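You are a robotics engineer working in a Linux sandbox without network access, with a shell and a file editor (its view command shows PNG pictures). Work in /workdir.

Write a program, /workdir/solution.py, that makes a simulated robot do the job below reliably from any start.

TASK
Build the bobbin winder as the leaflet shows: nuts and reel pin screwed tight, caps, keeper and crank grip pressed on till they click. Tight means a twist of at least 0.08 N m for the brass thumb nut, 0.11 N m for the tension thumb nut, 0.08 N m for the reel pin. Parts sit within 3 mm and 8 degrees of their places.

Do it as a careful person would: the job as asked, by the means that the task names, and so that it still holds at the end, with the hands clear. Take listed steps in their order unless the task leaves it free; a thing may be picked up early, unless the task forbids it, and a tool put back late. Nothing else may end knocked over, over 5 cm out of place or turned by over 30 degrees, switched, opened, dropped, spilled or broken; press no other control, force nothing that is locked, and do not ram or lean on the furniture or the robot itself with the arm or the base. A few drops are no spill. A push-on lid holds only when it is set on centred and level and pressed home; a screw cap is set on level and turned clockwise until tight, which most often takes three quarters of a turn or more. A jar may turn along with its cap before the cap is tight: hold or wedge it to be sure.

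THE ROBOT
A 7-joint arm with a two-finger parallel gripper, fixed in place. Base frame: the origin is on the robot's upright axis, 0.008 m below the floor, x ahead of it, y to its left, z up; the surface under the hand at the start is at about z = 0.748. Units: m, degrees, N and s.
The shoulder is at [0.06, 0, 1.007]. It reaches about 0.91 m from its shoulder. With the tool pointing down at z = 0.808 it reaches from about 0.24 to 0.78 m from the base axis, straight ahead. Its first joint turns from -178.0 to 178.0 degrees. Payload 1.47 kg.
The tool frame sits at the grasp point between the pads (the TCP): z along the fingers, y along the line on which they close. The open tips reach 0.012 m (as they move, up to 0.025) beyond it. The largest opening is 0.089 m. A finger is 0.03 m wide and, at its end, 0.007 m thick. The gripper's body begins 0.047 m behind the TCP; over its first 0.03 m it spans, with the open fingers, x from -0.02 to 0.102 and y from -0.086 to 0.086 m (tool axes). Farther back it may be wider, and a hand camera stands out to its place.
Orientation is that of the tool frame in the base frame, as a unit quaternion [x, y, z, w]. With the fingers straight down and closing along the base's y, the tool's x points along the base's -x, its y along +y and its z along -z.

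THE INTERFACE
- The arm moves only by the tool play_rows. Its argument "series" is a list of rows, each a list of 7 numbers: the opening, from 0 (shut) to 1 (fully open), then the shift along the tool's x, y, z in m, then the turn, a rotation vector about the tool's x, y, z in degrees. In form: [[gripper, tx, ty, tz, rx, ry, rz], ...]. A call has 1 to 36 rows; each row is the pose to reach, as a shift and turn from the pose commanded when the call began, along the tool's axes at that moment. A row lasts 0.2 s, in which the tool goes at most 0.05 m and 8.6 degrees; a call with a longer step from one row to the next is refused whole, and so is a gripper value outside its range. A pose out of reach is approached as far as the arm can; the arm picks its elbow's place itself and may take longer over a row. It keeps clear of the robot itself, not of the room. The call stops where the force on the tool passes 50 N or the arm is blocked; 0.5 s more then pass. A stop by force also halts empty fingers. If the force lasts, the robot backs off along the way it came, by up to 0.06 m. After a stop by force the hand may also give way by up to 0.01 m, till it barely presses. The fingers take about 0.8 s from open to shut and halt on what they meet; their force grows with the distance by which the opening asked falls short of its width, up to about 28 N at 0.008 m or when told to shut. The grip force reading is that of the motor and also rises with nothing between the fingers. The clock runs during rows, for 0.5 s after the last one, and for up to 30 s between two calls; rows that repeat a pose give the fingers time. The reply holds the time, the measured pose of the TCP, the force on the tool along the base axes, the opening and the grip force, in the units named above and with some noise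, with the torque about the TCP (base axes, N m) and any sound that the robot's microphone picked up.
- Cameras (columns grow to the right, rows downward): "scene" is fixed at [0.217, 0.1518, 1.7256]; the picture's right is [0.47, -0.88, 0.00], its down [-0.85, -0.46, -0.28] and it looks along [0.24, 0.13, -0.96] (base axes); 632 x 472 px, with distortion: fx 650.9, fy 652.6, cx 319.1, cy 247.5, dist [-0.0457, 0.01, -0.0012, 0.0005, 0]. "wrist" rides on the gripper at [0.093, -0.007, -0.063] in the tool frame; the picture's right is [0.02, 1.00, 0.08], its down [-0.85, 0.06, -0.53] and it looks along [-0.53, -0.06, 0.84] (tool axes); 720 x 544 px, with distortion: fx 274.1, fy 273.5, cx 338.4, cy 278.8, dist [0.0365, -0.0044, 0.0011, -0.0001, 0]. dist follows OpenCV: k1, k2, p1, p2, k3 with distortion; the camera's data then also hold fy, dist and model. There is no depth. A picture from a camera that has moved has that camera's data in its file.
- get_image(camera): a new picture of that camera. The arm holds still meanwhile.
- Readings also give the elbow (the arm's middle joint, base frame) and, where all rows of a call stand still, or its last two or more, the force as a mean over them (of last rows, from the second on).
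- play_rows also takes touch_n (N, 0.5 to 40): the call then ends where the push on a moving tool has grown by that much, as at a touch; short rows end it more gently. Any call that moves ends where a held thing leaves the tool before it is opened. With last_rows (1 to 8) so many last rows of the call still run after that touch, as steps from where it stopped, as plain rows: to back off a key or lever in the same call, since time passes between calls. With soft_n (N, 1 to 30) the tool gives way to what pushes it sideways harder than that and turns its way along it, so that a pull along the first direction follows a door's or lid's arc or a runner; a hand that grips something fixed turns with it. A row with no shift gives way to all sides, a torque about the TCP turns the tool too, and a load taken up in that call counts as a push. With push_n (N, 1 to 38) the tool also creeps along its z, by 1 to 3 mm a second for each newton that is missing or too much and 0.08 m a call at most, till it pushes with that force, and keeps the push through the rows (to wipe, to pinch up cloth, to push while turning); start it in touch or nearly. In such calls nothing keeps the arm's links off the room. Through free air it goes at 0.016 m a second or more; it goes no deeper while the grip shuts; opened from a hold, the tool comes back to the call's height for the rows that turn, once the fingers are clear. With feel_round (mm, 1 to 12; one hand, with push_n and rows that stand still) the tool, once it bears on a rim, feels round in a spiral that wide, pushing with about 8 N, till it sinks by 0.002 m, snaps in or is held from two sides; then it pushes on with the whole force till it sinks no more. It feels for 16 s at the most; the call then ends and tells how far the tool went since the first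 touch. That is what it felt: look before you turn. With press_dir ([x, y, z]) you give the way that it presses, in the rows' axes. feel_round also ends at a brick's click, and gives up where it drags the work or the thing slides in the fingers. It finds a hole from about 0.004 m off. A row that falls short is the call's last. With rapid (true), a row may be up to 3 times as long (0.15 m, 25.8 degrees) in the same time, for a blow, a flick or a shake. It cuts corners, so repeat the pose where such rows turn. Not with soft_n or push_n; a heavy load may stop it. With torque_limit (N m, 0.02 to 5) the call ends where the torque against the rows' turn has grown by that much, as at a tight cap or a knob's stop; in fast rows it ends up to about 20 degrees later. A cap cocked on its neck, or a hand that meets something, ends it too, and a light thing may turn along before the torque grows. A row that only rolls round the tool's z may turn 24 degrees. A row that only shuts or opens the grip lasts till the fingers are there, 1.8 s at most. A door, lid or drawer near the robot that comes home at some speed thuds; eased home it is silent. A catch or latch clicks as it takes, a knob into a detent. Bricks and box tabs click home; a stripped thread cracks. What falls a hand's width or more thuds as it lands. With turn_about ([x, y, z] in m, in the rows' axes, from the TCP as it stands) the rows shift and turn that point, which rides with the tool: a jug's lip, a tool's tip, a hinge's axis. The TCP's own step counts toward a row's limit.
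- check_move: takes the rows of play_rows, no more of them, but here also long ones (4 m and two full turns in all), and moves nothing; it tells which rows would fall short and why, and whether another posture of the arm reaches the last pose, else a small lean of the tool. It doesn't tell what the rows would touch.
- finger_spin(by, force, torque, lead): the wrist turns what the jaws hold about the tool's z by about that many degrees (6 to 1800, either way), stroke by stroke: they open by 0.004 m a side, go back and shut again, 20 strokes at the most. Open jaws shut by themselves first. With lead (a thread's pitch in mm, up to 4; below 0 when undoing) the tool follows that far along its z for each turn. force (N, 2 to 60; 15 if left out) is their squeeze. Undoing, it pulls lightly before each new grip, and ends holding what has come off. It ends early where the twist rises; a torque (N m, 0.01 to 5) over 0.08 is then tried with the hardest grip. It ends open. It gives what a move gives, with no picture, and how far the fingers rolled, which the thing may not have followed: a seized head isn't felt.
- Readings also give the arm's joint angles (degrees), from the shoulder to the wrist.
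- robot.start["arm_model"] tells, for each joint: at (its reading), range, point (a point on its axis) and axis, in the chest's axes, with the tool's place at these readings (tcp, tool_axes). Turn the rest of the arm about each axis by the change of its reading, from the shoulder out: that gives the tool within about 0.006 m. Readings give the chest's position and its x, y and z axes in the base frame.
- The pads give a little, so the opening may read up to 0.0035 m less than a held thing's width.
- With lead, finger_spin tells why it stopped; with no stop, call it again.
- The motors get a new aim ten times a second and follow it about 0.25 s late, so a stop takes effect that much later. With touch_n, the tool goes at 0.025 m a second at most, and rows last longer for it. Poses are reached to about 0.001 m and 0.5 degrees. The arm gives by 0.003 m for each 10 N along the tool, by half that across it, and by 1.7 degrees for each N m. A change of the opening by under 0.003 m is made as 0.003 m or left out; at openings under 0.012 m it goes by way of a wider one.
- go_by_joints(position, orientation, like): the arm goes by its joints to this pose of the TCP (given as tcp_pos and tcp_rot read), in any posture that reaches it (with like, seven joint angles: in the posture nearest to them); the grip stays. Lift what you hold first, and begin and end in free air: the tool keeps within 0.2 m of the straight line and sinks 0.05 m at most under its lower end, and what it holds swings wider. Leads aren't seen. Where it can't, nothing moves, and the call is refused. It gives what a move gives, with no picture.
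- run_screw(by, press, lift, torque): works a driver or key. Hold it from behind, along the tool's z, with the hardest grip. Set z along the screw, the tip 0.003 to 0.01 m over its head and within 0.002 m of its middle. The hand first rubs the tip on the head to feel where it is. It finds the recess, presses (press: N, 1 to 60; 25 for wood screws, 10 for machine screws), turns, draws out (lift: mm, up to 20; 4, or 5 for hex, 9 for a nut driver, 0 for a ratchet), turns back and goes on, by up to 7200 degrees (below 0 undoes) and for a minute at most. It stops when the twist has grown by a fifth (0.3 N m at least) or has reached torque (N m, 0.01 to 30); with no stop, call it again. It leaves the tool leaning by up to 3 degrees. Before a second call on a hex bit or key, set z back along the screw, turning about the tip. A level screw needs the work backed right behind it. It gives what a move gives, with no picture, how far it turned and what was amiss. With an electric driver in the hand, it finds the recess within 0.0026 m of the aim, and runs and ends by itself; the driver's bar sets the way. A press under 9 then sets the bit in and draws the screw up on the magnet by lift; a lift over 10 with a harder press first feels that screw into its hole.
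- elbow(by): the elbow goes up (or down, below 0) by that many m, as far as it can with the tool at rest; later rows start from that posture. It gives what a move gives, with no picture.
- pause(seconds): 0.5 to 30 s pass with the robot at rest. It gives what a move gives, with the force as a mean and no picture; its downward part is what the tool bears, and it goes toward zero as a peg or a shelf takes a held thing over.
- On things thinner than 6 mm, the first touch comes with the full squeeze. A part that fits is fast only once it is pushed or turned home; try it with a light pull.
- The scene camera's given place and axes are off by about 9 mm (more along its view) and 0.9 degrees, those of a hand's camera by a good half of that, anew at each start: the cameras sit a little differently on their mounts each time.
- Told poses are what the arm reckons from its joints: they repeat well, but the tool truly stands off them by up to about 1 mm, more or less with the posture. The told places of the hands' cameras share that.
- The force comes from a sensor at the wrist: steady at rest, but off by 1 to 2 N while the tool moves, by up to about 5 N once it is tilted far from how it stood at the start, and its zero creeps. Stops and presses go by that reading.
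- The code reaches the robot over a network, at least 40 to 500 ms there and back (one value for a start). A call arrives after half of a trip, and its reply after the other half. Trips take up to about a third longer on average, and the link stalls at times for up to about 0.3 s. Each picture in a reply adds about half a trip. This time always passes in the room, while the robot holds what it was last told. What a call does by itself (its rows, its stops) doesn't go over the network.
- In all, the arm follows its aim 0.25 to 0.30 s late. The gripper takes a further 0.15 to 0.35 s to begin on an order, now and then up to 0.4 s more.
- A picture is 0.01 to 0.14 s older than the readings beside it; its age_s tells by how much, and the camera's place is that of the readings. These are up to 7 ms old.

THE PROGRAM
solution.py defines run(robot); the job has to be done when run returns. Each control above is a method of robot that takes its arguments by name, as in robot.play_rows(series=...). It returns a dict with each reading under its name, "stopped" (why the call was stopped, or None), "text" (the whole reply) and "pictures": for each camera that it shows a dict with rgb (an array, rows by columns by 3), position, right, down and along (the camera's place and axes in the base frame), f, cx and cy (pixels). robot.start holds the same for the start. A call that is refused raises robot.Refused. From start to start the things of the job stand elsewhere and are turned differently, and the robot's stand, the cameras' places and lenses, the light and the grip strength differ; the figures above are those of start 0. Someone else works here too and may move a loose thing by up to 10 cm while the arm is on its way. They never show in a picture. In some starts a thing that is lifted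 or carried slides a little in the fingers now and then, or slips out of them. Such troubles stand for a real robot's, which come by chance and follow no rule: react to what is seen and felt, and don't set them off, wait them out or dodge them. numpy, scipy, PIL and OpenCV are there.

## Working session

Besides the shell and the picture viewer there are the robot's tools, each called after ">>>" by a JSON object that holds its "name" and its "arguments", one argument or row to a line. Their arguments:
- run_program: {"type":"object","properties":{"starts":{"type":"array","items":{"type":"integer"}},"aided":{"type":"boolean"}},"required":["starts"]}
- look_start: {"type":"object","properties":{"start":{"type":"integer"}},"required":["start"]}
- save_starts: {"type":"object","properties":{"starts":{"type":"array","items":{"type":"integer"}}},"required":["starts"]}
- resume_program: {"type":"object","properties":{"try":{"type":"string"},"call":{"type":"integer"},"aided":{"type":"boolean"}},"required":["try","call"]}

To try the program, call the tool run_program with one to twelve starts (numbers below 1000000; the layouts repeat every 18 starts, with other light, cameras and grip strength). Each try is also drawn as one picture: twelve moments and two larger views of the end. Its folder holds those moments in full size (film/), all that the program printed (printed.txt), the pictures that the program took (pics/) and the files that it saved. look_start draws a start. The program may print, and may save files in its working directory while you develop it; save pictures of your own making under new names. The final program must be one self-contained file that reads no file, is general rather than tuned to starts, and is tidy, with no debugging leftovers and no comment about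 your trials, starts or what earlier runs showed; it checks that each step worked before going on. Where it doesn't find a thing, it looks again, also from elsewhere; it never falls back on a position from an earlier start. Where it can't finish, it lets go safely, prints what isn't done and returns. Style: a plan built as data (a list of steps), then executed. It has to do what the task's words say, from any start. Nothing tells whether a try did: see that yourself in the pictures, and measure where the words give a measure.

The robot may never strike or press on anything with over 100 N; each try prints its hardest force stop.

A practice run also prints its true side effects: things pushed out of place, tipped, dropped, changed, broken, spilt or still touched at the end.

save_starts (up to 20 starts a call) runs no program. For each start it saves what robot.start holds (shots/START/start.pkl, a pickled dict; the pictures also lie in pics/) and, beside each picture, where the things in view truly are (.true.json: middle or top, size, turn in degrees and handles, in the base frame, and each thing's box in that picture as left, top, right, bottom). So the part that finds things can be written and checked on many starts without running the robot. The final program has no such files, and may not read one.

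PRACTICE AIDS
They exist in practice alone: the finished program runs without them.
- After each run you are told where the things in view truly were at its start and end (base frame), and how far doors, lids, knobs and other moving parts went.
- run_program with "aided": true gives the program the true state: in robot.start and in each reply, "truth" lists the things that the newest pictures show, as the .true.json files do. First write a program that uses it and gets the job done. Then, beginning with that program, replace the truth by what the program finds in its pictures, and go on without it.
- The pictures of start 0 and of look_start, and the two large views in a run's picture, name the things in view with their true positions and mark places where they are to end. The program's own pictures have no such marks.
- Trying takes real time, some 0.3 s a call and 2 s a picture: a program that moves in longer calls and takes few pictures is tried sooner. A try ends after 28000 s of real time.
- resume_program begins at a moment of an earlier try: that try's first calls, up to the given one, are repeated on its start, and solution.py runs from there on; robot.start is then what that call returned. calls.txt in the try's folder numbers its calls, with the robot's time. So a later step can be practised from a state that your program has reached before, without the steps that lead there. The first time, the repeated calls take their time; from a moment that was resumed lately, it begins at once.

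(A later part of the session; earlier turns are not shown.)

```bash
cd /workdir && ls && wc -l src/*.py
```

```text
__pycache__
all.sh
cal.pkl
cal0.pkl
dev.py
e1.py
ed.py
ev.sh
fake.py
hues.pkl
leaf.pkl
lg.sh
look.py
mk.sh
mont.py
pics
pl.py
res.py
runs
sets.py
shots
sm.sh
sol_027.py
solution.py
src
src_026
src_027
src_028
src_034
start0
t1.py
t10.py
t11.py
t12.py
t13.py
t14.py
t15.py
t16.py
t17.py
t18.py
t19.py
t2.py
t20.py
t21.py
t22.py
t23.py
t24.py
t25.py
t26.py
t27.py
t28.py
t29.py
t3.py
t30.py
t31.py
t32.py
t33.py
t34.py
t35.py
t36.py
t37.py
t38.py
t39.py
t4.py
t40.py
t41.py
t42.py
t43.py
t44.py
t45.py
t46.py
t47.py
t48.py
t49.py
t5.py
t50.py
t51.py
t52.py
t53.py
t54.py
t55.py
t56.py
t57.py
t58.py
t59.py
t6.py
t60.py
t61.py
t62.py
t63.py
t64.py
t65.py
t66.py
t7.py
t8.py
t9.py
tl.py
tr.py
unw.sh
v
worlds
x0.npy
x_collect.py
x_exp1.py
x_exp2.py
x_felt.py
x_log.py
x_res.py
x_run.py
x_unw.py
    88 src/a_head.py
    71 src/b_kin.py
   131 src/c_view.py
   250 src/d_shape.py
   115 src/e_base.py
    91 src/f_table.py
   359 src/g_find.py
   136 src/h_arm.py
   181 src/i_space.py
   295 src/j_bench.py
   155 src/k_grasp.py
   575 src/l_job.py
    16 src/m_run.py
  2463 total
```

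```bash
cd /workdir && cat src/a_head.py src/l_job.py src/m_run.py
```

```text
"""Builds the bobbin winder shown on the leaflet.

The wrist camera is calibrated on the winder's base, and the loose parts are found by fitting their shapes to its pictures.
Then the STEPS are carried out in turn. Each is checked by touch, sound or sight, and is tried again after a mishap.
"""
import copy
import heapq
import itertools
from collections import namedtuple
from functools import cached_property, partial

import cv2
import numpy as np
from scipy import ndimage
from scipy.optimize import least_squares, linear_sum_assignment
from scipy.spatial import KDTree
from scipy.spatial.transform import Rotation as Rot

# A part goes on a post: its foot passes the entry height and ends at the seat (nominal mm over the plate). It is just set
# there, pressed till it clicks, or screwed to a twist (N m). Onto something soft it is eased over the last gap (mm).
# A step that takes a part off again is added to the plan when it is called for.
Step = namedtuple("Step", "part post entry seat finish twist gap", defaults=("set", 0.0, 0.0))
STEPS = [
    Step("spacer collar", "wheel post", 37, 0),
    Step("spacer collar", "idler post", 30.3, 0),
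    Step("spacer collar", "spindle post", 16.8, 0),
    Step("spindle pulley", "spindle post", 16.8, 7.7),
    Step("hand wheel", "wheel post", 37, 7.7),
    Step("idler wheel", "idler post", 30.3, 7.7),
    Step("brass thumb nut", "wheel post", 37, 28.3, "screw", 0.08),
    Step("idler cap", "idler post", 30.3, 21.6, "press"),
    Step("crank grip", "crank pin", 33.7, 18.0, "press"),
    Step("bobbin", "spindle post", 39.7, 19.5),
    Step("bobbin keeper", "spindle post", 39.7, 31.3, "press"),
    Step("tension disc", "tension post", 35.5, 7.7),
    Step("tension disc", "tension post", 35.5, 10.7),
    Step("tension spring", "tension post", 35.5, 13.7),
    Step("tension thumb nut", "tension post", 35.5, 26.3, "screw", 0.11),
    Step("reel pin", "reel boss", 7.7, 1.2, "screw", 0.08),
    Step("felt washer", "reel boss", 77.2, 17.5),
    Step("thread reel", "reel boss", 77.2, 21.5, gap=3),
    Step("reel cap", "reel boss", 77.2, 68.8, "press"),
]

MM = 0.001
UP = np.array([0.0, 0.0, 1.0])


def unit(v):
    v = np.asarray(v, float)
    return v / np.maximum(np.linalg.norm(v, axis=-1, keepdims=True), 1e-12)


def wrap(degrees):
    return (degrees + 180.0) % 360.0 - 180.0


def bearing(v):
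    return np.degrees(np.arctan2(v[1], v[0]))


def level(heading):
    """The horizontal unit vector with that heading."""
    return np.array([np.cos(np.radians(heading)), np.sin(np.radians(heading)), 0.0])


def turn(axis, degrees):
    return Rot.from_rotvec(np.asarray(axis, float) * np.radians(degrees)).as_matrix()


def facing(heading, pitch=0.0):
    """Tool axes with the fingers down and the camera looking toward the heading; pitch swings the fingers that way."""
    return turn(UP, heading) @ turn([0, 1, 0], 180.0 - pitch)


def ramp(value, low, high):
    """0 at low, 1 at high, and level beyond them."""
    return np.clip((value - low) / (high - low), 0.0, 1.0)


def leading(items, flags):
    """The items up to the first whose flag is false."""
    return items[:int(np.cumprod(flags).sum())]


def apart(a, b):
    """The distance between points as seen from above."""
    return np.linalg.norm((np.asarray(a) - b)[..., :2], axis=-1)


# ---- Carrying out the steps ----

# How far a thread leads in one turn, in mm.
LEAD = 0.9
# How often a step is tried.
TRIES = 10


class Job:
    """Carries out the steps."""

    def __init__(self, robot):
        self.arm = Arm(robot)
        self.bench = Bench(self.arm)
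        self.hold = None  # The part between the fingers, in the tool's frame.
        self.crank = 0.0  # The crank's heading on the base.
        self.base_moved = False
        self.setbacks = 0  # How often the present step has failed.
        self.sought = None  # The loose part that the hand is going for.
        self.last_seen = None  # Where to look first if the step's part is lost.
        self.near_post = False  # Whether the step's part may be on its post already.
        self.doubted = False  # Whether the last look before a grasp missed the part.
        self.used = []  # The tool's axes in the grasps that this step has used.
        self.remedies = 0  # How often parts have been taken off to be fitted anew.
        self.flaws = set()  # What could not be set right.

    def prepare(self):
        """Finds the base, the leaflet and the parts."""
        self.bench.find_base()
        self.bench.feel_plate()
        self.stand_back()
        self.bench.missing = [step.part for step in STEPS] + ["pin holder"]
        self.bench.search()

    def local(self, step, height):
        """A point on the axis of the step's post, in nominal mm on the base."""
        if step.post == "crank pin":
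            return POSTS["wheel post"] + CRANK_THROW * level(self.crank) + height * UP
        return POSTS[step.post] + height * UP

    def target(self, step, height=None):
        """The step's part on its post, at that height or on its seat."""
        base = self.bench.base
        return Body(step.part, base.place(self.local(step, step.seat if height is None else height)), UP, base.scale)

    def travel(self, space, pose):
        """Goes to a pose, low over the table if a part is held and over everything if not."""
        self.arm.lift_elbow()
        if self.hold:
            self.arm.follow(space.route(pose, 0.0, room_for(self.hold)))
        else:
            self.arm.follow(space.route(pose, space.table + HIGH * (apart(pose[0], self.arm.tcp) > 0.03)))

    def unwind(self):
        """Sets the arm right, by its joints, if it has wound itself up."""
        arm, space = self.arm, self.bench.space()
        if arm.wound:
            poses = between(arm.pose, (np.r_[arm.tcp[:2], space.table + 0.25], arm.tool), 0.012)
            room = space.clearance(*map(np.array, zip(*poses)), finger_boxes(arm.width))
            arm.play(leading(poses, room > min(room[0], 0.02) - MM))
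            for q in space.way_to_unwind():
                arm.take_posture(q)

    def go_up(self):
        """Lifts the empty hand over all the parts."""
        self.arm.rise(self.bench.base.table + HIGH)
        self.unwind()

    def reach(self, pose, opening):
        """Sets the empty fingers to an opening, high above everything, and goes to a pose."""
        self.go_up()
        self.arm.grip(opening)
        self.travel(self.bench.space(), pose)

    def stand_back(self):
        """Lifts the empty hand clear of everything and opens it, so that the camera sees between the fingers."""
        arm, space = self.arm, self.bench.space()
        self.go_up()
        inward, heading = (self.bench.base.top - arm.tcp) * [1, 1, 0], heading_and_pitch(arm.tool)[0]
        poses = [arm.pose] + [(np.r_[(arm.tcp + share * inward)[:2], space.table + HIGH], facing(heading + swing))
                              for share in (0.25, 0.5, 0.75, 1) for swing in (0, 40, -40, 90, -90)]
        first = space.allows(poses, finger_boxes(FULL_WIDTH), 0.008).argmax()
        if first:
            self.travel(space, poses[first])
        arm.grip(FULL_WIDTH)

    def locate(self, name):
        """The handiest loose part of that name. A lost one is sought where it was last seen, then all over the table."""
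        bench = self.bench
        for near, afresh in [(self.last_seen, False)] * (self.last_seen is not None) + [(None, False), (None, True)]:
            if any(body.name == name for body in bench.loose) and (name not in bench.missing or near is None):
                break
            self.stand_back()
            bench.search(near, afresh)
        self.last_seen = None
        bodies = [body for body in bench.loose if body.name == name]
        if not bodies:
            bench.in_vain, self.near_post = [], bool(self.used)
            raise Trouble(f"the {name} was not found")
        self.sought = min(bodies, key=lambda body: body.tilt + apart(body.foot, bench.base.top))
        self.last_seen = self.sought.middle
        return self.sought

    def grips(self, body):
        return abs(self.arm.width - grip_width(body) + 0.5 * MM) < 2.5 * MM

    def seize(self, body, p, R):
        """Slides the fingers round a part till they are in that pose, and shuts them on it."""
        arm = self.arm
        arm.creep(p - 0.010 * R[:, 2], R, step=0.003)
        if arm.stopped or not arm.creep(p, R) and np.linalg.norm(p - arm.tcp) > 1.5 * MM:
            raise Trouble(f"the fingers met something on their way to the {body.name}")
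        hold, opening = squared(body.within(*arm.pose)), arm.opening
        if body.hull()[:, 2].max() < self.bench.ground(body.middle) + 0.005:
            arm.creep(p - 0.003 * UP, R, 2, MM)  # Round a flat part the finger tips have to touch down.
        arm.grip(0)
        if not self.grips(body):
            arm.grip(opening)
            raise Trouble(f"the fingers did not close on the {body.name}")
        self.hold = hold

    def shift_on_table(self, body):
        """How far a part stands from where it was thought to. One that doesn't show in the hand's shade is sought once more."""
        view = self.bench.look()
        view.shade = 0.7
        score, seen = slide([view], body, NUDGES)
        shift = fit_body([view], seen, np.eye(3)[:2] * MM).foot - body.foot
        self.doubted = score < 0.1 and not self.doubted
        if self.doubted:
            raise Trouble(f"the {body.name} is no longer where it was")
        return shift * ramp(np.linalg.norm(shift), -0.5 * MM, 1.5 * MM) * (score > 0.1)

    def ways_to_take(self, body, tilt=0):
        """Grasps of a part, the best first, but those like one that has been used already last."""
        ways = itertools.islice(grasps(self.bench.space(body), body, tilt), 60)
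        if not self.used:
            return ways
        return sorted(ways, key=lambda grasp: sum(np.linalg.norm(grasp.pose[1] - R) < 0.5 for R in self.used))

    def take(self, body, grasp):
        """Looks at the part once more, and picks it up."""
        arm, bench = self.arm, self.bench
        self.used.append(grasp.pose[1])
        self.reach(hover(grasp), grip_width(body) + grasp.slack)
        bench.lose(body)
        shift = self.shift_on_table(body)
        self.seize(body.posed(body.middle + shift), grasp.pose[0] + shift, grasp.pose[1])
        self.near_post, self.sought, bench.in_vain = False, None, []
        if body.name in HOLDERS and not self.setbacks:
            bench.pedestals.append(Body("pin holder", np.r_[body.foot[:2], bench.ground(body.foot) + MM], UP, body.scale))
        arm.rise(arm.tcp[2] + LIFT)
        self.check_hold()

    def check_hold(self):
        if not self.grips(self.hold):
            raise Trouble(f"the {self.hold.name} slipped from the fingers")

    def resting_place(self, hold, tilt, near, ignored=None):
        """A pose in which to set a held part down with that tilt, and how it will then lie; None if there is none."""
        space, fingers = self.bench.space(ignored), fingers_round(hold)
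        exact, pitch = pitch_for(hold, tilt), best_pitch(hold, tilt)
        if not can_rest(hold, tilt):
            return None
        pale = hold.name == "crank grip" and not tilt
        for spot in self.bench.free_spots(near, hold.height / 2 if tilt else hold.radius, pale):
            poses = []
            for heading in range(0, 360, 20):
                R = facing(heading, pitch)
                turned = hold.moved(0, R)
                poses.append((spot - np.r_[turned.middle[:2], turned.hull()[:, 2].min()], R))
            fine = space.allows(poses, fingers, 0.005) & space.allows([(p + LIFT * UP, R) for p, R in poses], fingers)
            poses = list(itertools.compress(poses, fine))
            while poses:
                pose = space.pick_of(poses, fingers)
                if self.hold and not space.route((pose[0] + LIFT * UP, pose[1]), 0.0, room_for(hold)):
                    break
                axis = UP if tilt == 0 else facing(heading_and_pitch(pose[1])[0], exact) @ hold.axis
                body = hold.posed(spot + (hold.height / 2 if tilt == 0 else hold.radius) * UP, axis)
                if tilt == 0 or next(grasps(space, body), None):
                    return pose, body
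                poses = [other for other in poses if other is not pose]
        return None

    def set_down(self, pose, body):
        """Lowers the held part in that pose till it touches, and lets go."""
        arm, (p, R) = self.arm, pose
        self.travel(self.bench.space(), (p + LIFT * UP, R))
        arm.creep(p - LIFT * UP, R, 3)
        arm.grip(grip_width(body) + SLACK)
        self.hold, self.last_seen = None, body.middle
        arm.rise(arm.tcp[2] + body.height + 0.015)

    def rearrange(self, body):
        """Sets a part that can't go straight to its post down upright in the open, or at least lying handily."""
        for tilt in (0, 90) if body.tilt > 45 else (0,):
            tried = []
            for grasp in self.ways_to_take(body, tilt):
                if all(np.linalg.norm(grasp.hold.at(-15) - hold.at(-15)) > 2 * MM for hold in tried):
                    tried.append(grasp.hold)
                    rest = self.resting_place(grasp.hold, tilt, body.middle, body)
                    if rest:
                        self.take(body, grasp)
                        return self.set_down(*rest)
        self.drag(body)

    def drag(self, body):
        """Draws a part that the fingers can't get round toward the open, with their shut tips on its top."""
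        arm, poses = self.arm, way_to_drag(self.bench.space(body), body)
        if not poses:
            raise Trouble(f"the hand can't get at the {body.name}")
        p, R = poses[0]
        self.reach((p + 0.015 * UP, R), 0)
        if arm.creep(p - 0.004 * UP, R, 2.5, MM):
            raise Trouble(f"the {body.name} is no longer where it was")
        arm.bear_down([(arm.tcp + further - p, R) for further, _ in poses], 3)
        self.bench.lose(body)

    def pose_on_post(self, step, hold, heading=None):
        """The pose in which the held part is on its seat; None if the hand can't be there."""
        space, foot, fingers = self.bench.space(), self.target(step).foot, fingers_round(hold, 0.007)
        along = self.bench.base.yaw + self.crank * (step.post == "crank pin")
        headings = along + np.arange(0, 360, 10) if heading is None else [heading]
        poses = [(foot - R @ hold.foot, R) for R in (facing(way, pitch_for(hold)) for way in headings)]
        above = (step.entry - step.seat + 16) * MM * UP
        fine = space.allows(poses, fingers, 0.0) & space.allows([(p + above, R) for p, R in poses], fingers)
        costs = np.abs(np.sin(np.radians(np.subtract(headings, along))))
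        if step.finish == "screw":
            costs = -np.cumprod([np.roll(fine, k) for k in range(16)], 0).sum(0) / 8
        return space.pick_of(list(itertools.compress(poses, fine)), fingers, costs[fine], 0.0) if fine.any() else None
< truncated lines 320-400 >
...ly, feeling round wherever it catches."""
        arm = self.arm
        R = facing(heading_and_pitch(arm.tool)[0], pitch_for(self.hold))
        length = step.entry - step.seat
        threaded = {"set": length - 3.5, "screw": length + 4, "press": 3.7 + self.setbacks / 3}[step.finish] - step.gap
        goal = self.target(step, step.seat + step.gap - (0.5 if step.finish == "set" else 3)).foot - R @ self.hold.foot
        for tries_left in (3, 2, 1, 0):
            arm.creep(goal, R)
            self.check_hold()
            if self.above_seat(step) < (2 if step.finish == "set" else threaded) or not tries_left:
                break
            arm.feel_round(2 if self.above_seat(step) < threaded else 4)
            if apart(self.hold.moved(*arm.pose).foot, self.target(step).foot) > (3.5 + self.setbacks / 3) * MM:
                raise Trouble(f"the {step.part} slid off its post")
            goal = np.r_[arm.tcp[:2], goal[2]]
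        if self.above_seat(step) > threaded:
            raise Trouble(f"the {step.part} did not go onto its post")

    def let_go_on_post(self, step):
        """Opens the fingers a little and lifts them off the post. On something soft the part has to rest first."""
        target = self.target(step)
        if self.hold and step.gap:
            self.arm.creep(self.arm.tcp - (self.above_seat(step) + step.gap + 1.5) * MM * UP, touch=10, step=MM)
        elif self.hold:
            self.arm.move(self.arm.tcp + 1.5 * MM * UP)
        self.arm.grip(grip_width(target) + 0.007)
        self.hold, self.last_seen = None, target.foot
        top = max(self.target(step, step.entry).foot[2], target.foot[2] + target.height + 0.004)
        self.arm.rise(top + tip_reach(self.arm.width) + 0.014)

    def press(self, step):
        """Presses a cap with the shut finger tips till it clicks."""
        arm, target, space = self.arm, self.target(step), self.bench.space()
        home = target.foot + (target.height + tip_reach(0)) * UP
        pose = space.pick_of([(home, facing(heading)) for heading in range(0, 360, 10)], finger_boxes(0))
        if not pose:
            raise Trouble(f"the hand can't get onto the {step.part}")
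        arm.grip(0)
        self.travel(space, (home + 0.016 * UP, pose[1]))
        arm.creep(home - 0.003 * UP, pose[1], 4)
        rest = arm.force
        for _ in range(20):
            push, off = arm.force - rest, arm.tcp - home
            if arm.clicks and push[2] > 12 or np.linalg.norm(push) > 42 or off[2] < -0.004:
                break
            centring, deeper = (0.2 * MM * push - off) * [1, 1, 0], 0.004 if push[2] < 25 else 0.002
            if not arm.move(arm.tcp + centring - deeper * UP, step=0.002):
                break
        arm.rise(home[2] + 0.018)
        arm.grip(grip_width(target) + SLACK)
        if not arm.clicks:
            raise Trouble(f"the {step.part} did not click")

    def turned(self, step, angles):
        """The hand's poses as it turns clockwise about the step's post and follows the thread down."""
        axis, (p, R) = self.target(step).foot, self.arm.pose
        if apart(p, axis) < 2 * MM:
            axis = p
        return [(axis + turn(UP, -angle) @ (p - axis) - LEAD * MM * angle / 360 * UP, turn(UP, -angle) @ R) for angle in angles]

    def stroke_on(self, part, depth):
        """The heading from which fingers that cover this much (mm) of a part can turn it furthest: its length and pose."""
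        centre = part.at(part.band[2] - depth) + tip_reach(grip_width(part)) * UP
        headings = heading_and_pitch(self.arm.tool)[0] + np.arange(185, -186, -5)
        fine = self.bench.space().allows([(centre, facing(way)) for way in headings], fingers_round(part, 0.005), 0.0015)
        runs = np.cumprod([np.r_[fine[k:], np.zeros(k)] for k in range(34)], 0).sum(0)
        first = np.argmax(runs - np.abs(np.arange(len(runs)) - 4) / 100)
        return 5.0 * (runs[first] - 1), (centre, facing(headings[first]))

    def start_thread(self, step):
        """Turns the held part onto its thread under a light push, till it resists a pull."""
        arm, fingers = self.arm, fingers_round(self.hold, 0.005)
        for _ in range(3):
            poses = self.turned(step, np.arange(0, 121 if abs(pitch_for(self.hold)) < 5 else 46, 5))
            poses = leading(poses, self.bench.space().allows(poses, fingers, 0.0)) or poses[:1]
            pull = arm.bear_down(poses, 5, 5, torque_limit=0.12)
            self.check_hold()
            if pull > 1.5:
                return arm.move(arm.tcp - GIVE * pull * UP)
            arm.follow([(p + 0.004 * UP, R) for p, R in poses[::-1]])
            self.lower(step)
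            arm.feel_round(4)
        raise Trouble(f"the {step.part} did not take on its thread")

    def twist(self, step, stroke):
        """Grips the part and turns it by up to that stroke; gives how far it went, and its twist if that is safely tight."""
        arm = self.arm
        rest, zero, before = arm.force, arm.torque[2], heading_and_pitch(arm.tool)[0]
        arm.grip(0)
        if not self.grips(self.target(step)):
            raise Trouble(f"the {step.part} was lost while it was turned")
        centring = 0.2 * MM * (arm.force - rest) * [1, 1, 0] * (apart(arm.force, rest) > 2)
        angles = np.linspace(0, stroke, int(stroke / 8) + 2)[1:]
        arm.play([(p + centring, R) for p, R in self.turned(step, angles)], torque_limit=0.08)
        done, firm = wrap(before - heading_and_pitch(arm.tool)[0] - 90) + 90, 0
        easy = 0 if arm.stopped or arm.torque[2] - zero > 0.04 else 3
        while easy < (12 if firm else 3):
            twist = arm.torque[2] - zero
            easy, firm = (0 if twist > 0.04 else easy + 1), firm + (twist > 1.4 * step.twist)
            if twist > 1.9 * step.twist or firm > 7 and twist > 1.4 * step.twist:
                return done, twist
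            if done > stroke - 2:
                break
            arm.play(self.turned(step, (1.5, 3)))
            done += 3
        return done, None

    def screw(self, step):
        """Turns a part down its thread, stroke by stroke, till it is tight; gives the degrees that took."""
        self.start_thread(step)
        rise, total, unloaded = np.clip(self.above_seat(step), 0, 5.7), 0.0, []
        _, low, high = BANDS[step.part]
        self.hold = None
        while total < 4500:
            part = self.target(step, step.seat + rise)
            self.arm.grip(grip_width(part) + 0.005)
            unloaded.append(self.arm.force[2])
            stroke, pose = max((self.stroke_on(part, depth) for depth in (high - low, 4.5)), key=lambda option: option[0])
            if stroke < 20:
                raise Trouble(f"there is no room to turn the {step.part}")
            self.roll_to(pose, part)
            too_low = self.arm.force[2] > min(unloaded) + 3
            done, tight = self.twist(step, stroke)
            rise, total = max(rise - LEAD * done / 360, 0) + 1.5 * too_low, total + max(done, 20)
            if tight:
                print(f"{step.part}: tight at {tight:.2f} N m")
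                return total
        raise Trouble(f"the {step.part} did not get tight")

    def roll_to(self, pose, part):
        """Rolls the open fingers round a part to a pose, rising over whatever is in the way."""
        arm, space, (p, R) = self.arm, self.bench.space(), pose
        arm.lift_elbow()
        rolls = space.postures(np.array([p, arm.tcp]), np.array([R, arm.tool]))[0][:, 6]
        swings = [turn(UP, angle) @ R for angle in np.linspace(rolls[0] - rolls[1], 0, 24)]
        for rise in np.arange(0, 0.03, 0.003) + max(arm.tcp[2] - p[2] - MM, 0):
            path = [(p + rise * UP, S) for S in swings]
            if abs(heading_and_pitch(arm.tool)[1]) < 5 and space.allows(path, fingers_round(part, 0.005), 0.0008)[1:].all():
                return arm.follow([path[0], path[12], path[-1], pose])
        self.travel(self.bench.space(added=[part]), pose)

    def height_on_post(self, step, views, least=0.16):
        """How far (mm) above its seat the pictures show the part; None if they don't show it on its post."""
        rises = np.arange(-1, step.entry - step.seat + 1, 0.5)
        views = [view.past(self.bench.assembly()) for view in views]
        scores = agreement(views, self.target(step), lattice([0], [0], rises)) * np.where(rises < 1.6, 1.5, 1.0)
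        return rises[scores.argmax()] if scores.max() > least else None

    def remedy(self, step):
        """Looks at the soft part under the step's part; gives the steps that put it back, if it has been thrown off."""
        under, views = STEPS[STEPS.index(step) - 1], self.views_of_post(step)
        part, soft = self.target(step), self.target(under)
        seated, sunk = agreement(views, part, np.array([0 * UP, soft.foot - part.foot]))
        if sunk > seated and self.remedies < 3:
            print(f"{step.part}: the {under.part} is no longer under it")
            self.remedies += 1
            self.bench.unbuild(under.part)
            return [step._replace(finish="off"), under, step]
        views = [view.past([part]) for view in views]
        askew = [soft.posed(soft.middle + 0.010 * level(angle)) for angle in range(0, 360, 20)]
        if sunk > seated or max(slide(views, body, NUDGES).score for body in askew) > 0.25:
            self.flaws.add(f"the {under.part} is off its seat")
        return []

    def take_off(self, step):
        """One try at taking a part off its post, if it is still there, and at finding it on the table."""
        self.bench.unbuild(step.part)
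        self.near_post = self.take_on_post(step, 0)
        self.free_hand(step)
        self.locate(step.part)
        return []

    def take_on_post(self, step, rise):
        """Takes hold of the step's part if it is on its post, about so far above its seat; tells whether it is."""
        arm, part = self.arm, self.target(step, step.seat + (rise if rise and rise > 2 else 0))
        reach = tip_reach(grip_width(part)) + max(part.band[1], 0) * MM
        pose = self.pose_on_post(step, part._replace(foot=reach * UP, axis=-UP))
        if pose:
            self.reach((pose[0] + ((step.entry - step.seat + 16) * MM + part.height) * UP, pose[1]), grip_width(part) + 0.007)
            try:
                self.seize(part, part.foot + reach * UP, pose[1])
            except Trouble:
                arm.rise(self.bench.base.table + HIGH)
        return self.hold is not None

    def attempt(self, step):
        """One try at a step, from wherever its part now is to the look that shows it on its seat; gives any remedy."""
        arm, bench = self.arm, self.bench
        if self.base_moved:
            self.stand_back()
            bench.find_base_again()
            self.base_moved = False
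        retaken = self.near_post and self.take_on_post(step, self.height_on_post(step, self.views_of_post(step)))
        if not retaken:
            if step.post == "crank pin":
                self.note_crank(self.views_of_post(step))
            self.bring(step, self.fetch(step))
            arm.clicks = 0
        self.near_post = True
        self.lower(step)
        home = self.screw(step) > 1400 if step.finish == "screw" else self.above_seat(step) < 2 or step.finish == "press"
        self.let_go_on_post(step)
        if step.finish == "press":
            self.press(step)
        if step.post == "crank pin":
            self.set_crank(step)
        views = [bench.look()]
        rise = self.height_on_post(step, views)
        if not (home and (retaken or rise is not None and rise <= 2)):
            views = self.views_of_post(step)
            rise = self.height_on_post(step, views, 0.16 if home or step.finish == "screw" else 0.28)
            if rise is None or rise > 2:
                raise Trouble(f"the {step.part} is not seen on its seat")
        if step.part in ("hand wheel", "idler wheel"):
            self.note_crank([view.past([self.target(step)]) for view in (self.views_of_post(step) if retaken else views)])
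        remedy = self.remedy(step) if step.gap else []
        bench.missing.remove(step.part)
        bench.built.append((step.part, self.local(step, step.seat)))
        return remedy

    def free_hand(self, step):
        """Leaves whatever the hand holds on its post or sets it down, and lifts the hand clear."""
        arm = self.arm
        if self.hold and arm.holds:
            if not self.grips(self.hold):  # It has slid down, and hangs by a thinner piece.
                self.hold = self.hold.moved(0.8 * LIFT * -UP @ arm.tool, np.eye(3))
                arm.rise(arm.tcp[2] + LIFT)
            clear = (step.entry - step.seat + 14 - self.above_seat(step)) * MM * self.near_post
            if clear <= 0 or arm.creep(arm.tcp + clear * UP, touch=4):
                self.unwind()
                rest = self.resting_place(self.hold, 0, arm.tcp) or self.resting_place(self.hold, 90, arm.tcp)
                self.near_post = False
                if rest:
                    self.set_down(*rest)
                else:
                    arm.creep(np.r_[arm.tcp[:2], self.bench.base.table], touch=3)
        if self.hold:
            self.hold, self.last_seen = None, arm.tcp
        if arm.holds:
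            arm.grip(arm.width + 0.007)
        arm.rise(self.bench.base.table + HIGH)

    def do(self, step):
        """Tries a step till it has worked; gives the further steps that it calls for."""
        self.sought, self.last_seen, self.near_post, self.used, self.setbacks = None, None, False, [], 0
        while self.setbacks < TRIES:
            try:
                if self.sought:
                    self.bench.lose(self.sought)
                    self.bench.in_vain.append(self.sought.middle)
                    self.sought = None
                if self.setbacks:
                    self.free_hand(step)
                return self.take_off(step) if step.finish == "off" else self.attempt(step)
            except MISHAPS as mishap:
                print(f"{step.part}: {mishap}")
                self.setbacks += 1
        raise Trouble(f"the {step.part} could not be fitted")

    def withdraw(self, step):
        """Lets go safely, and takes the hand clear of the work."""
        if self.bench.base:
            self.free_hand(step)
            self.stand_back()


def run(robot):
    """Does the steps in their order, and tells what is left if one of them can't be done."""
    job, steps = Job(robot), list(STEPS)
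    try:
        job.prepare()
        while steps:
            steps[:1] = job.do(steps[0])
        print(", but ".join(["The bobbin winder is built", *job.flaws]) + ".")
    except MISHAPS as mishap:
        print(f"Stopped, since {mishap}. Not fitted: {', '.join(step.part for step in steps if step.finish != 'off')}.")
    try:
        job.withdraw(steps[0] if steps else STEPS[-1])
    except MISHAPS as mishap:
        print(f"The hand could not be withdrawn: {mishap}.")
```

```bash
cd /workdir && cat src/*.py > solution.py && sed -n 228,320p src/l_job.py && cat src/h_arm.py && cat x_felt.py
```

```text
        costs = np.abs(np.sin(np.radians(np.subtract(headings, along))))
        if step.finish == "screw":
            costs = -np.cumprod([np.roll(fine, k) for k in range(16)], 0).sum(0) / 8
        return space.pick_of(list(itertools.compress(poses, fine)), fingers, costs[fine], 0.0) if fine.any() else None

    def fetch(self, step):
        """Gets the step's part into the hand so that it can go on its post; gives the hand's heading there, if that matters."""
        bench = self.bench
        for _ in range(5):
            body = self.locate(step.part)
            if body.tilt == 0:
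                wheel = step.part == "hand wheel"
                swing = bench.base.yaw - bench.crank_heading(self.views_of_wheel(body), body) if wheel else None
                for grasp in self.ways_to_take(body):
                    heading = heading_and_pitch(grasp.pose[1])[0] + swing if wheel else None
                    if self.pose_on_post(step, grasp.hold, heading):
                        self.take(body, grasp)
                        return heading
            self.rearrange(body)
        raise Trouble(f"the {step.part} could not be stood up")

    def views_of_wheel(self, wheel):
        return self.bench.views_round(wheel.at(15), 0.12, self.bench.stands[0].heading + np.array([-70, 70]))

    def views_of_post(self, step):
        """Views of the step's place from both sides of the base."""
        bench = self.bench
        self.stand_back()
        for _ in range(2):
            views = bench.views_round(self.target(step).middle, 0.12, bench.base.yaw + np.array([-90, 90]))
            if bench.follow_base(views):
                return views
            bench.find_base_again()
        raise Trouble("the base can't be made out")

    def note_crank(self, views, name="crank pin"):
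        """Sees which way the crank points."""
        bench = self.bench
        others = [body for body in bench.assembly() if body.name != "crank pin"]
        wheel = next(self.target(step) for step in STEPS if step.part == "hand wheel")
        self.crank = wrap(bench.crank_heading([view.past(others) for view in views], wheel, name) - bench.base.yaw)
        pin = POSTS["wheel post"] + CRANK_THROW * level(self.crank) + 17.7 * UP
        bench.built = [entry for entry in bench.built if entry[0] != "crank pin"] + [("crank pin", pin)]

    def set_crank(self, step):
        """Turns the crank by its grip till it points at the idler, as on the leaflet."""
        for tries_left in (3, 2, 1, 0):
            self.note_crank(self.views_of_post(step), step.part)
            if abs(self.crank) < (3 if tries_left else 7):
                return
            if tries_left and self.take_on_post(step, 0):
                axis, (p, R) = self.bench.base.place(POSTS["wheel post"]), self.arm.pose
                swings = [turn(UP, angle) for angle in np.linspace(0, -self.crank, int(abs(self.crank) / 5) + 2)[1:]]
                self.arm.play([(axis + swing @ (p - axis), swing @ R) for swing in swings], touch_n=6)
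                self.let_go_on_post(step)
        self.flaws.add("the crank does not point at the idler")

    def above_seat(self, step):
        """How far the held part is above the height to which it is to be lowered, in nominal mm."""
        return (self.hold.moved(*self.arm.pose).foot - self.target(step).foot)[2] / (MM * self.hold.scale) - step.gap

    def note_slide(self, view):
        """Sees whether the held part has slid down between the fingers, and how far."""
        part, shifts, view.shade = self.hold.moved(*self.arm.pose), lattice([0], [0], -np.arange(leeway(self.hold) + 10)), 0.25
        scores = agreement([view], part, shifts)
        if scores.max() > max(2.5 * scores[:3].max(), 0.4):
            self.hold = part.posed(part.middle + shifts[scores.argmax()]).within(*self.arm.pose)

    def bring(self, step, heading):
        """Brings the held part to just above its post."""
        arm, bench = self.arm, self.bench
        pose = self.pose_on_post(step, self.hold, heading)
        if not pose:
            raise Trouble(f"the hand can't bring the {step.part} to its post")
        R = pose[1]
        self.travel(bench.space(), (self.target(step, step.entry + 14 + leeway(self.hold)).foot - R @ self.hold.foot, R))
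        view = bench.look()
        self.note_slide(view.past([]))
        if not bench.follow_base([view.past([self.hold.moved(*arm.pose)])]):
            self.base_moved = True
            raise Trouble("the base is no longer where it was")
        arm.creep(self.target(step, step.entry + 6).foot - R @ self.hold.foot, R)

    def lower(self, step):
        """Lowers the held part down its post as far as it goes lightly, feeling round wherever it catches."""
        arm = self.arm
        R = facing(heading_and_pitch(arm.tool)[0], pitch_for(self.hold))
        length = step.entry - step.seat
        threaded = {"set": length - 3.5, "screw": length + 4, "press": 3.7 + self.setbacks / 3}[step.finish] - step.gap
        goal = self.target(step, step.seat + step.gap - (0.5 if step.finish == "set" else 3)).foot - R @ self.hold.foot
        for tries_left in (3, 2, 1, 0):
            arm.creep(goal, R)
            self.check_hold()


# ---- Moving the arm ----

# How far the arm gives to each newton of a push from below.
GIVE = 0.5 * MM


class Trouble(Exception):
    """A move or a check didn't turn out as it should."""


# What may go wrong in a step: also a reckoning that fails on pictures with nothing of use in them.
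MISHAPS = (Trouble, ValueError, IndexError)


def between(start, end, step=0.03):
    """Poses from one to another, near enough to each other to be rows."""
    (p, R), (q, S) = start, end
    swing = Rot.from_matrix(R.T @ S).as_rotvec()
    count = int(max(np.linalg.norm(q - p) / step, np.degrees(np.linalg.norm(swing)) / 8.2)) + 1
    return [(p + share * (q - p), R @ Rot.from_rotvec(share * swing).as_matrix()) for share in np.arange(1, count + 1) / count]


class Arm:
    """The robot's controls, with poses in the base frame, and its latest readings."""

    def __init__(self, robot):
        self.robot, self.chain = robot, Chain(robot.start)
        self.clicks = 0
        self.note(robot.start)
        self.opening = self.width
        self.camera = (np.array(robot.start["pictures"]["wrist"]["position"]) - self.tcp) @ self.tool

    def note(self, reply):
        """Keeps the readings of a reply, and counts the clicks heard."""
        self.tcp, self.tool = np.array(reply["tcp_pos"]), Rot.from_quat(reply["tcp_rot"]).as_matrix()
        self.force, self.torque = np.array(reply["ft_force"]), np.array(reply["wrist_torque"])
        self.width, self.joints = reply["gripper_width"], np.array(reply["joint angles"])
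        self.stopped = reply.get("stopped")
        heard = " ".join(line for line in reply.get("text", "").splitlines() if line.startswith("heard"))
        self.clicks += "snap" in heard or "click" in heard

    def call(self, control, **arguments):
        try:
            self.note(getattr(self.robot, control)(**arguments))
        except self.robot.Refused as refusal:
            raise Trouble(f"the robot refused a move ({refusal})")

    @property
    def pose(self):
        return self.tcp, self.tool

    def play(self, poses, **options):
        """Goes through the poses; tells whether it got to their end."""
        while poses:
            swings = Rot.from_matrix([self.tool.T @ R for _, R in poses[:36]]).as_rotvec(degrees=True)
            count = int(np.cumprod(np.linalg.norm(swings, axis=1) < 170).sum())
            series = [[min(self.opening / FULL_WIDTH, 1.0), *((p - self.tcp) @ self.tool), *swing]
                      for (p, _), swing in zip(poses, swings[:count])]
            self.call("play_rows", series=np.array(series).tolist(), **options)
            if self.stopped:
                return False
            poses = poses[count:] and between(self.pose, poses[count]) + poses[count + 1:]
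        return True

    def move(self, p, R=None, step=0.02, **options):
        return self.play(between(self.pose, (p, self.tool if R is None else R), step), **options)

    def creep(self, p, R=None, touch=5, step=0.002):
        """Goes slowly till it touches something; tells whether it got there without a touch."""
        return self.move(p, R, step, touch_n=touch)

    def through(self, waypoints):
        return [pose for start, end in zip([self.pose] + waypoints, waypoints) for pose in between(start, end)]

    def follow(self, waypoints):
        """Goes through the waypoints in free air."""
        if not waypoints:
            raise Trouble("there is no free way for the hand")
        p, R = waypoints[-1]
        if self.play(self.through(waypoints)) and np.linalg.norm(self.force) < 15:
            if np.linalg.norm(p - self.tcp) < 2 * MM or self.move(p, R) and np.linalg.norm(p - self.tcp) < 4 * MM:
                return
        raise Trouble(f"the arm stopped short ({self.stopped or 'held up or out of reach'})")

    def rise(self, height):
        """Goes straight up to that height, or as far as the arm reaches, also out of a push."""
        for _ in range(3):
            poses = between(self.pose, (np.r_[self.tcp[:2], height], self.tool), 0.012)
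            poses = leading(poses, self.chain.inverse(*zip(*poses))[1] > 0)
            if self.tcp[2] < height - 2 * MM and not self.play(poses) and "left the tool" not in self.stopped:
                raise Trouble(f"the hand was stopped as it rose ({self.stopped})")

    def swing_to(self, p, heading, pitch=0.0):
        """Goes by the joints to the nearest pose within reach, in the usual posture; for use high above the table."""
        for inward, twist in itertools.product(np.arange(0, 0.2, 0.02), (0, -20, 20)):
            place = p - inward * np.sign(apart(p, 0) - 0.5) * level(bearing(p))
            q, margin = self.chain.inverse(place, facing(heading + twist, pitch))
            if margin[0] > 14:
                return self.take_posture(q[0])

    def take_posture(self, q):
        (p,), (R,) = self.chain.forward(q)[:2]
        self.call("go_by_joints", position=p.tolist(), orientation=Rot.from_matrix(R).as_quat().tolist(), like=q.tolist())

    @property
    def wound(self):
        """Whether the shoulder or the wrist has turned over."""
        return abs(self.joints[0] - bearing(self.tcp)) > 120 or abs(self.joints[4]) > 150 or self.joints[5] < -10

    def lift_elbow(self):
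        q, margin = self.chain.inverse(*self.pose)
        if margin[0] > 0 and abs(wrap(q[0, 6] - self.joints[6])) > 6:
            self.call("elbow", by=0.2)

    @property
    def holds(self):
        return self.width > self.opening + 0.003

    def grip(self, opening):
        self.opening = float(np.clip(opening, 0, FULL_WIDTH))
        self.play([self.pose] * 2)

    def bear_down(self, poses, push, pull=0.0, **options):
        """Goes through the poses with a push, then eases it off or turns it into a pull; gives the pull that it then feels."""
        rest = self.force[2]
        self.play(poses, push_n=push, press_dir=(-UP @ self.tool).tolist(), **options)
        self.move(self.tcp + GIVE * (max(self.force[2] - rest, 0) + pull) * UP, step=0.003)
        return rest - self.force[2]

    def feel_round(self, width):
        self.bear_down([self.pose] * 3, 6, feel_round=width)

    def picture(self, mount):
        return View(self.robot.get_image(camera="wrist")["pictures"]["wrist"], self.tcp, self.tool, self.width, mount)
import os
def run(robot):
    robot=Spy(robot); st=pickle.load(open('/workdir/shots/3054/start.pkl','rb'))
    robot.start={**st,**{k:v for k,v in robot.start.items() if k!='pictures'}}; arm=Arm(robot); arm.opening=0
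    z0,xy=0.8230,(0.5168,0.2688); h0=heading_and_pitch(arm.tool)[0]; R=facing(h0)
    at=lambda h: np.r_[xy,z0+h*MM]
    def see(tag):
        robot.get_image(camera='wrist'); robot.shots.clear(); T={t['name']:t for t in robot.truth}; f=T.get('felt washer')
        e=f and np.hypot(*(np.array(f['centre'])[:2]-xy))*1e3
        print(tag,*(['%.0f %d'%(e,f['yaw'])] if f else []),end='|',flush=True); return f and e>4
    for k in range(30):
        arm.move(at(3),R,step=.008); arm.creep(at(-1.5),R,touch=10,step=MM); F=arm.force[2]
        arm.grip(.037); arm.move(at(0),R); arm.grip(0); arm.move(at(45),R)
        if see('%.0fN'%F) or arm.width<.02: break
        arm.call('pause',seconds=25)
```

```bash
cd /workdir && grep -n -i "felt\|thread reel\|reel pin" src/d_shape.py src/e_base.py src/k_grasp.py | head -30; cat t57.py; cat res.py; ls runs | tail -30
```

```text
src/d_shape.py:116:    "reel pin": Shape((0, 0), (2.9, 0, "steel"), (2.9, 6.5, "steel"), (7.9, 6.5, "steel"), (7.9, 16.4, "chrome"),
src/d_shape.py:118:    "felt washer": Shape((3.1, 2), (3.1, 0, "chrome"), (13.9, 0, "red"), (13.9, 3.9, "red"), (3.1, 3.9, "red"),
src/d_shape.py:120:    "thread reel": Shape((3.4, 2), (3.4, 0, "bore"), (16, 0, "white"), (16, 2.5, "white"), (15, 2.5, "white"),
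src/d_shape.py:134:# The reel pin is held by its shaft if it has fallen over.
src/d_shape.py:139:         "reel pin": (7.9, 10.2, 16.4), "felt washer": (13.9, -1, 3.9), "thread reel": (16, 20, 46.8),
from dev import *
for f in sorted(glob.glob('runs/02[3-9]_*/shots.pkl')+glob.glob('runs/0[3-9]*/shots.pkl')):
    if len(sys.argv)>1 and not f[5:].startswith(sys.argv[1]): continue
    try: d=pickle.load(open(f,'rb'))
    except Exception as e: continue
    if not any(n=='thread reel' for n,_ in d.get('built',[])) or 'states' not in d: continue
    out=[]; b=Base(*d['base']); c=b.place(POSTS['reel boss'])
    st=[s['n'] for s in d['states']]; R=None
    if len(st)<19: continue
    for s in d['shots']:
        if s['n']>=st[17]-1:
            T={t['name']:t for t in s['truth'] or []}
            if 'reel pin' in T: c=np.array(T['reel pin']['centre'])
            if 'felt washer' in T:
                e=(np.array(T['felt washer']['centre'])-c)*1e3
                v=(round(float(np.hypot(*e[:2]))),round(T['felt washer']['tilt']),round(T['felt washer']['yaw']))
                if not out or out[-1]!=v: out.append(v)
    print(f[5:-10],round(b.scale,2),*out)
"""res.py RUN START K END 'code' : builds a solution.py that resumes with the knowledge of step K"""
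from dev import *
import os
n,st,k,end,code=sys.argv[1:]
s=pickle.load(open(f'shots/{st}/start.pkl','rb')); R=Rot.from_quat(s['tcp_rot']).as_matrix()
cam=(np.array(s['pictures']['wrist']['position'])-s['tcp_pos'])@R
pickle.dump(dict(start=s,camera=cam,w=Run(int(n),st).d['states'][int(k)],k=int(k),end=int(end),code=code),open('v/res.pkl','wb'))
os.system('cat src/*.py x_log.py x_run.py x_res.py > solution.py')
034_start3037
034_start3038
034_start3039
034_start3040
034_start3041
034_start3042
034_start3046
035_start3040
036_start3040
037_start3040
039_start3040
040_start3040
041_start3040
042_start3040
043_start3040
044_start3040
045_start3040
046_start3040
047_start3019
048_start3050
048_start3051
048_start3052
048_start3053
048_start3054
048_start3055
048_start3056
048_start3060
048_start3061
048_start3062
050_start3054
```

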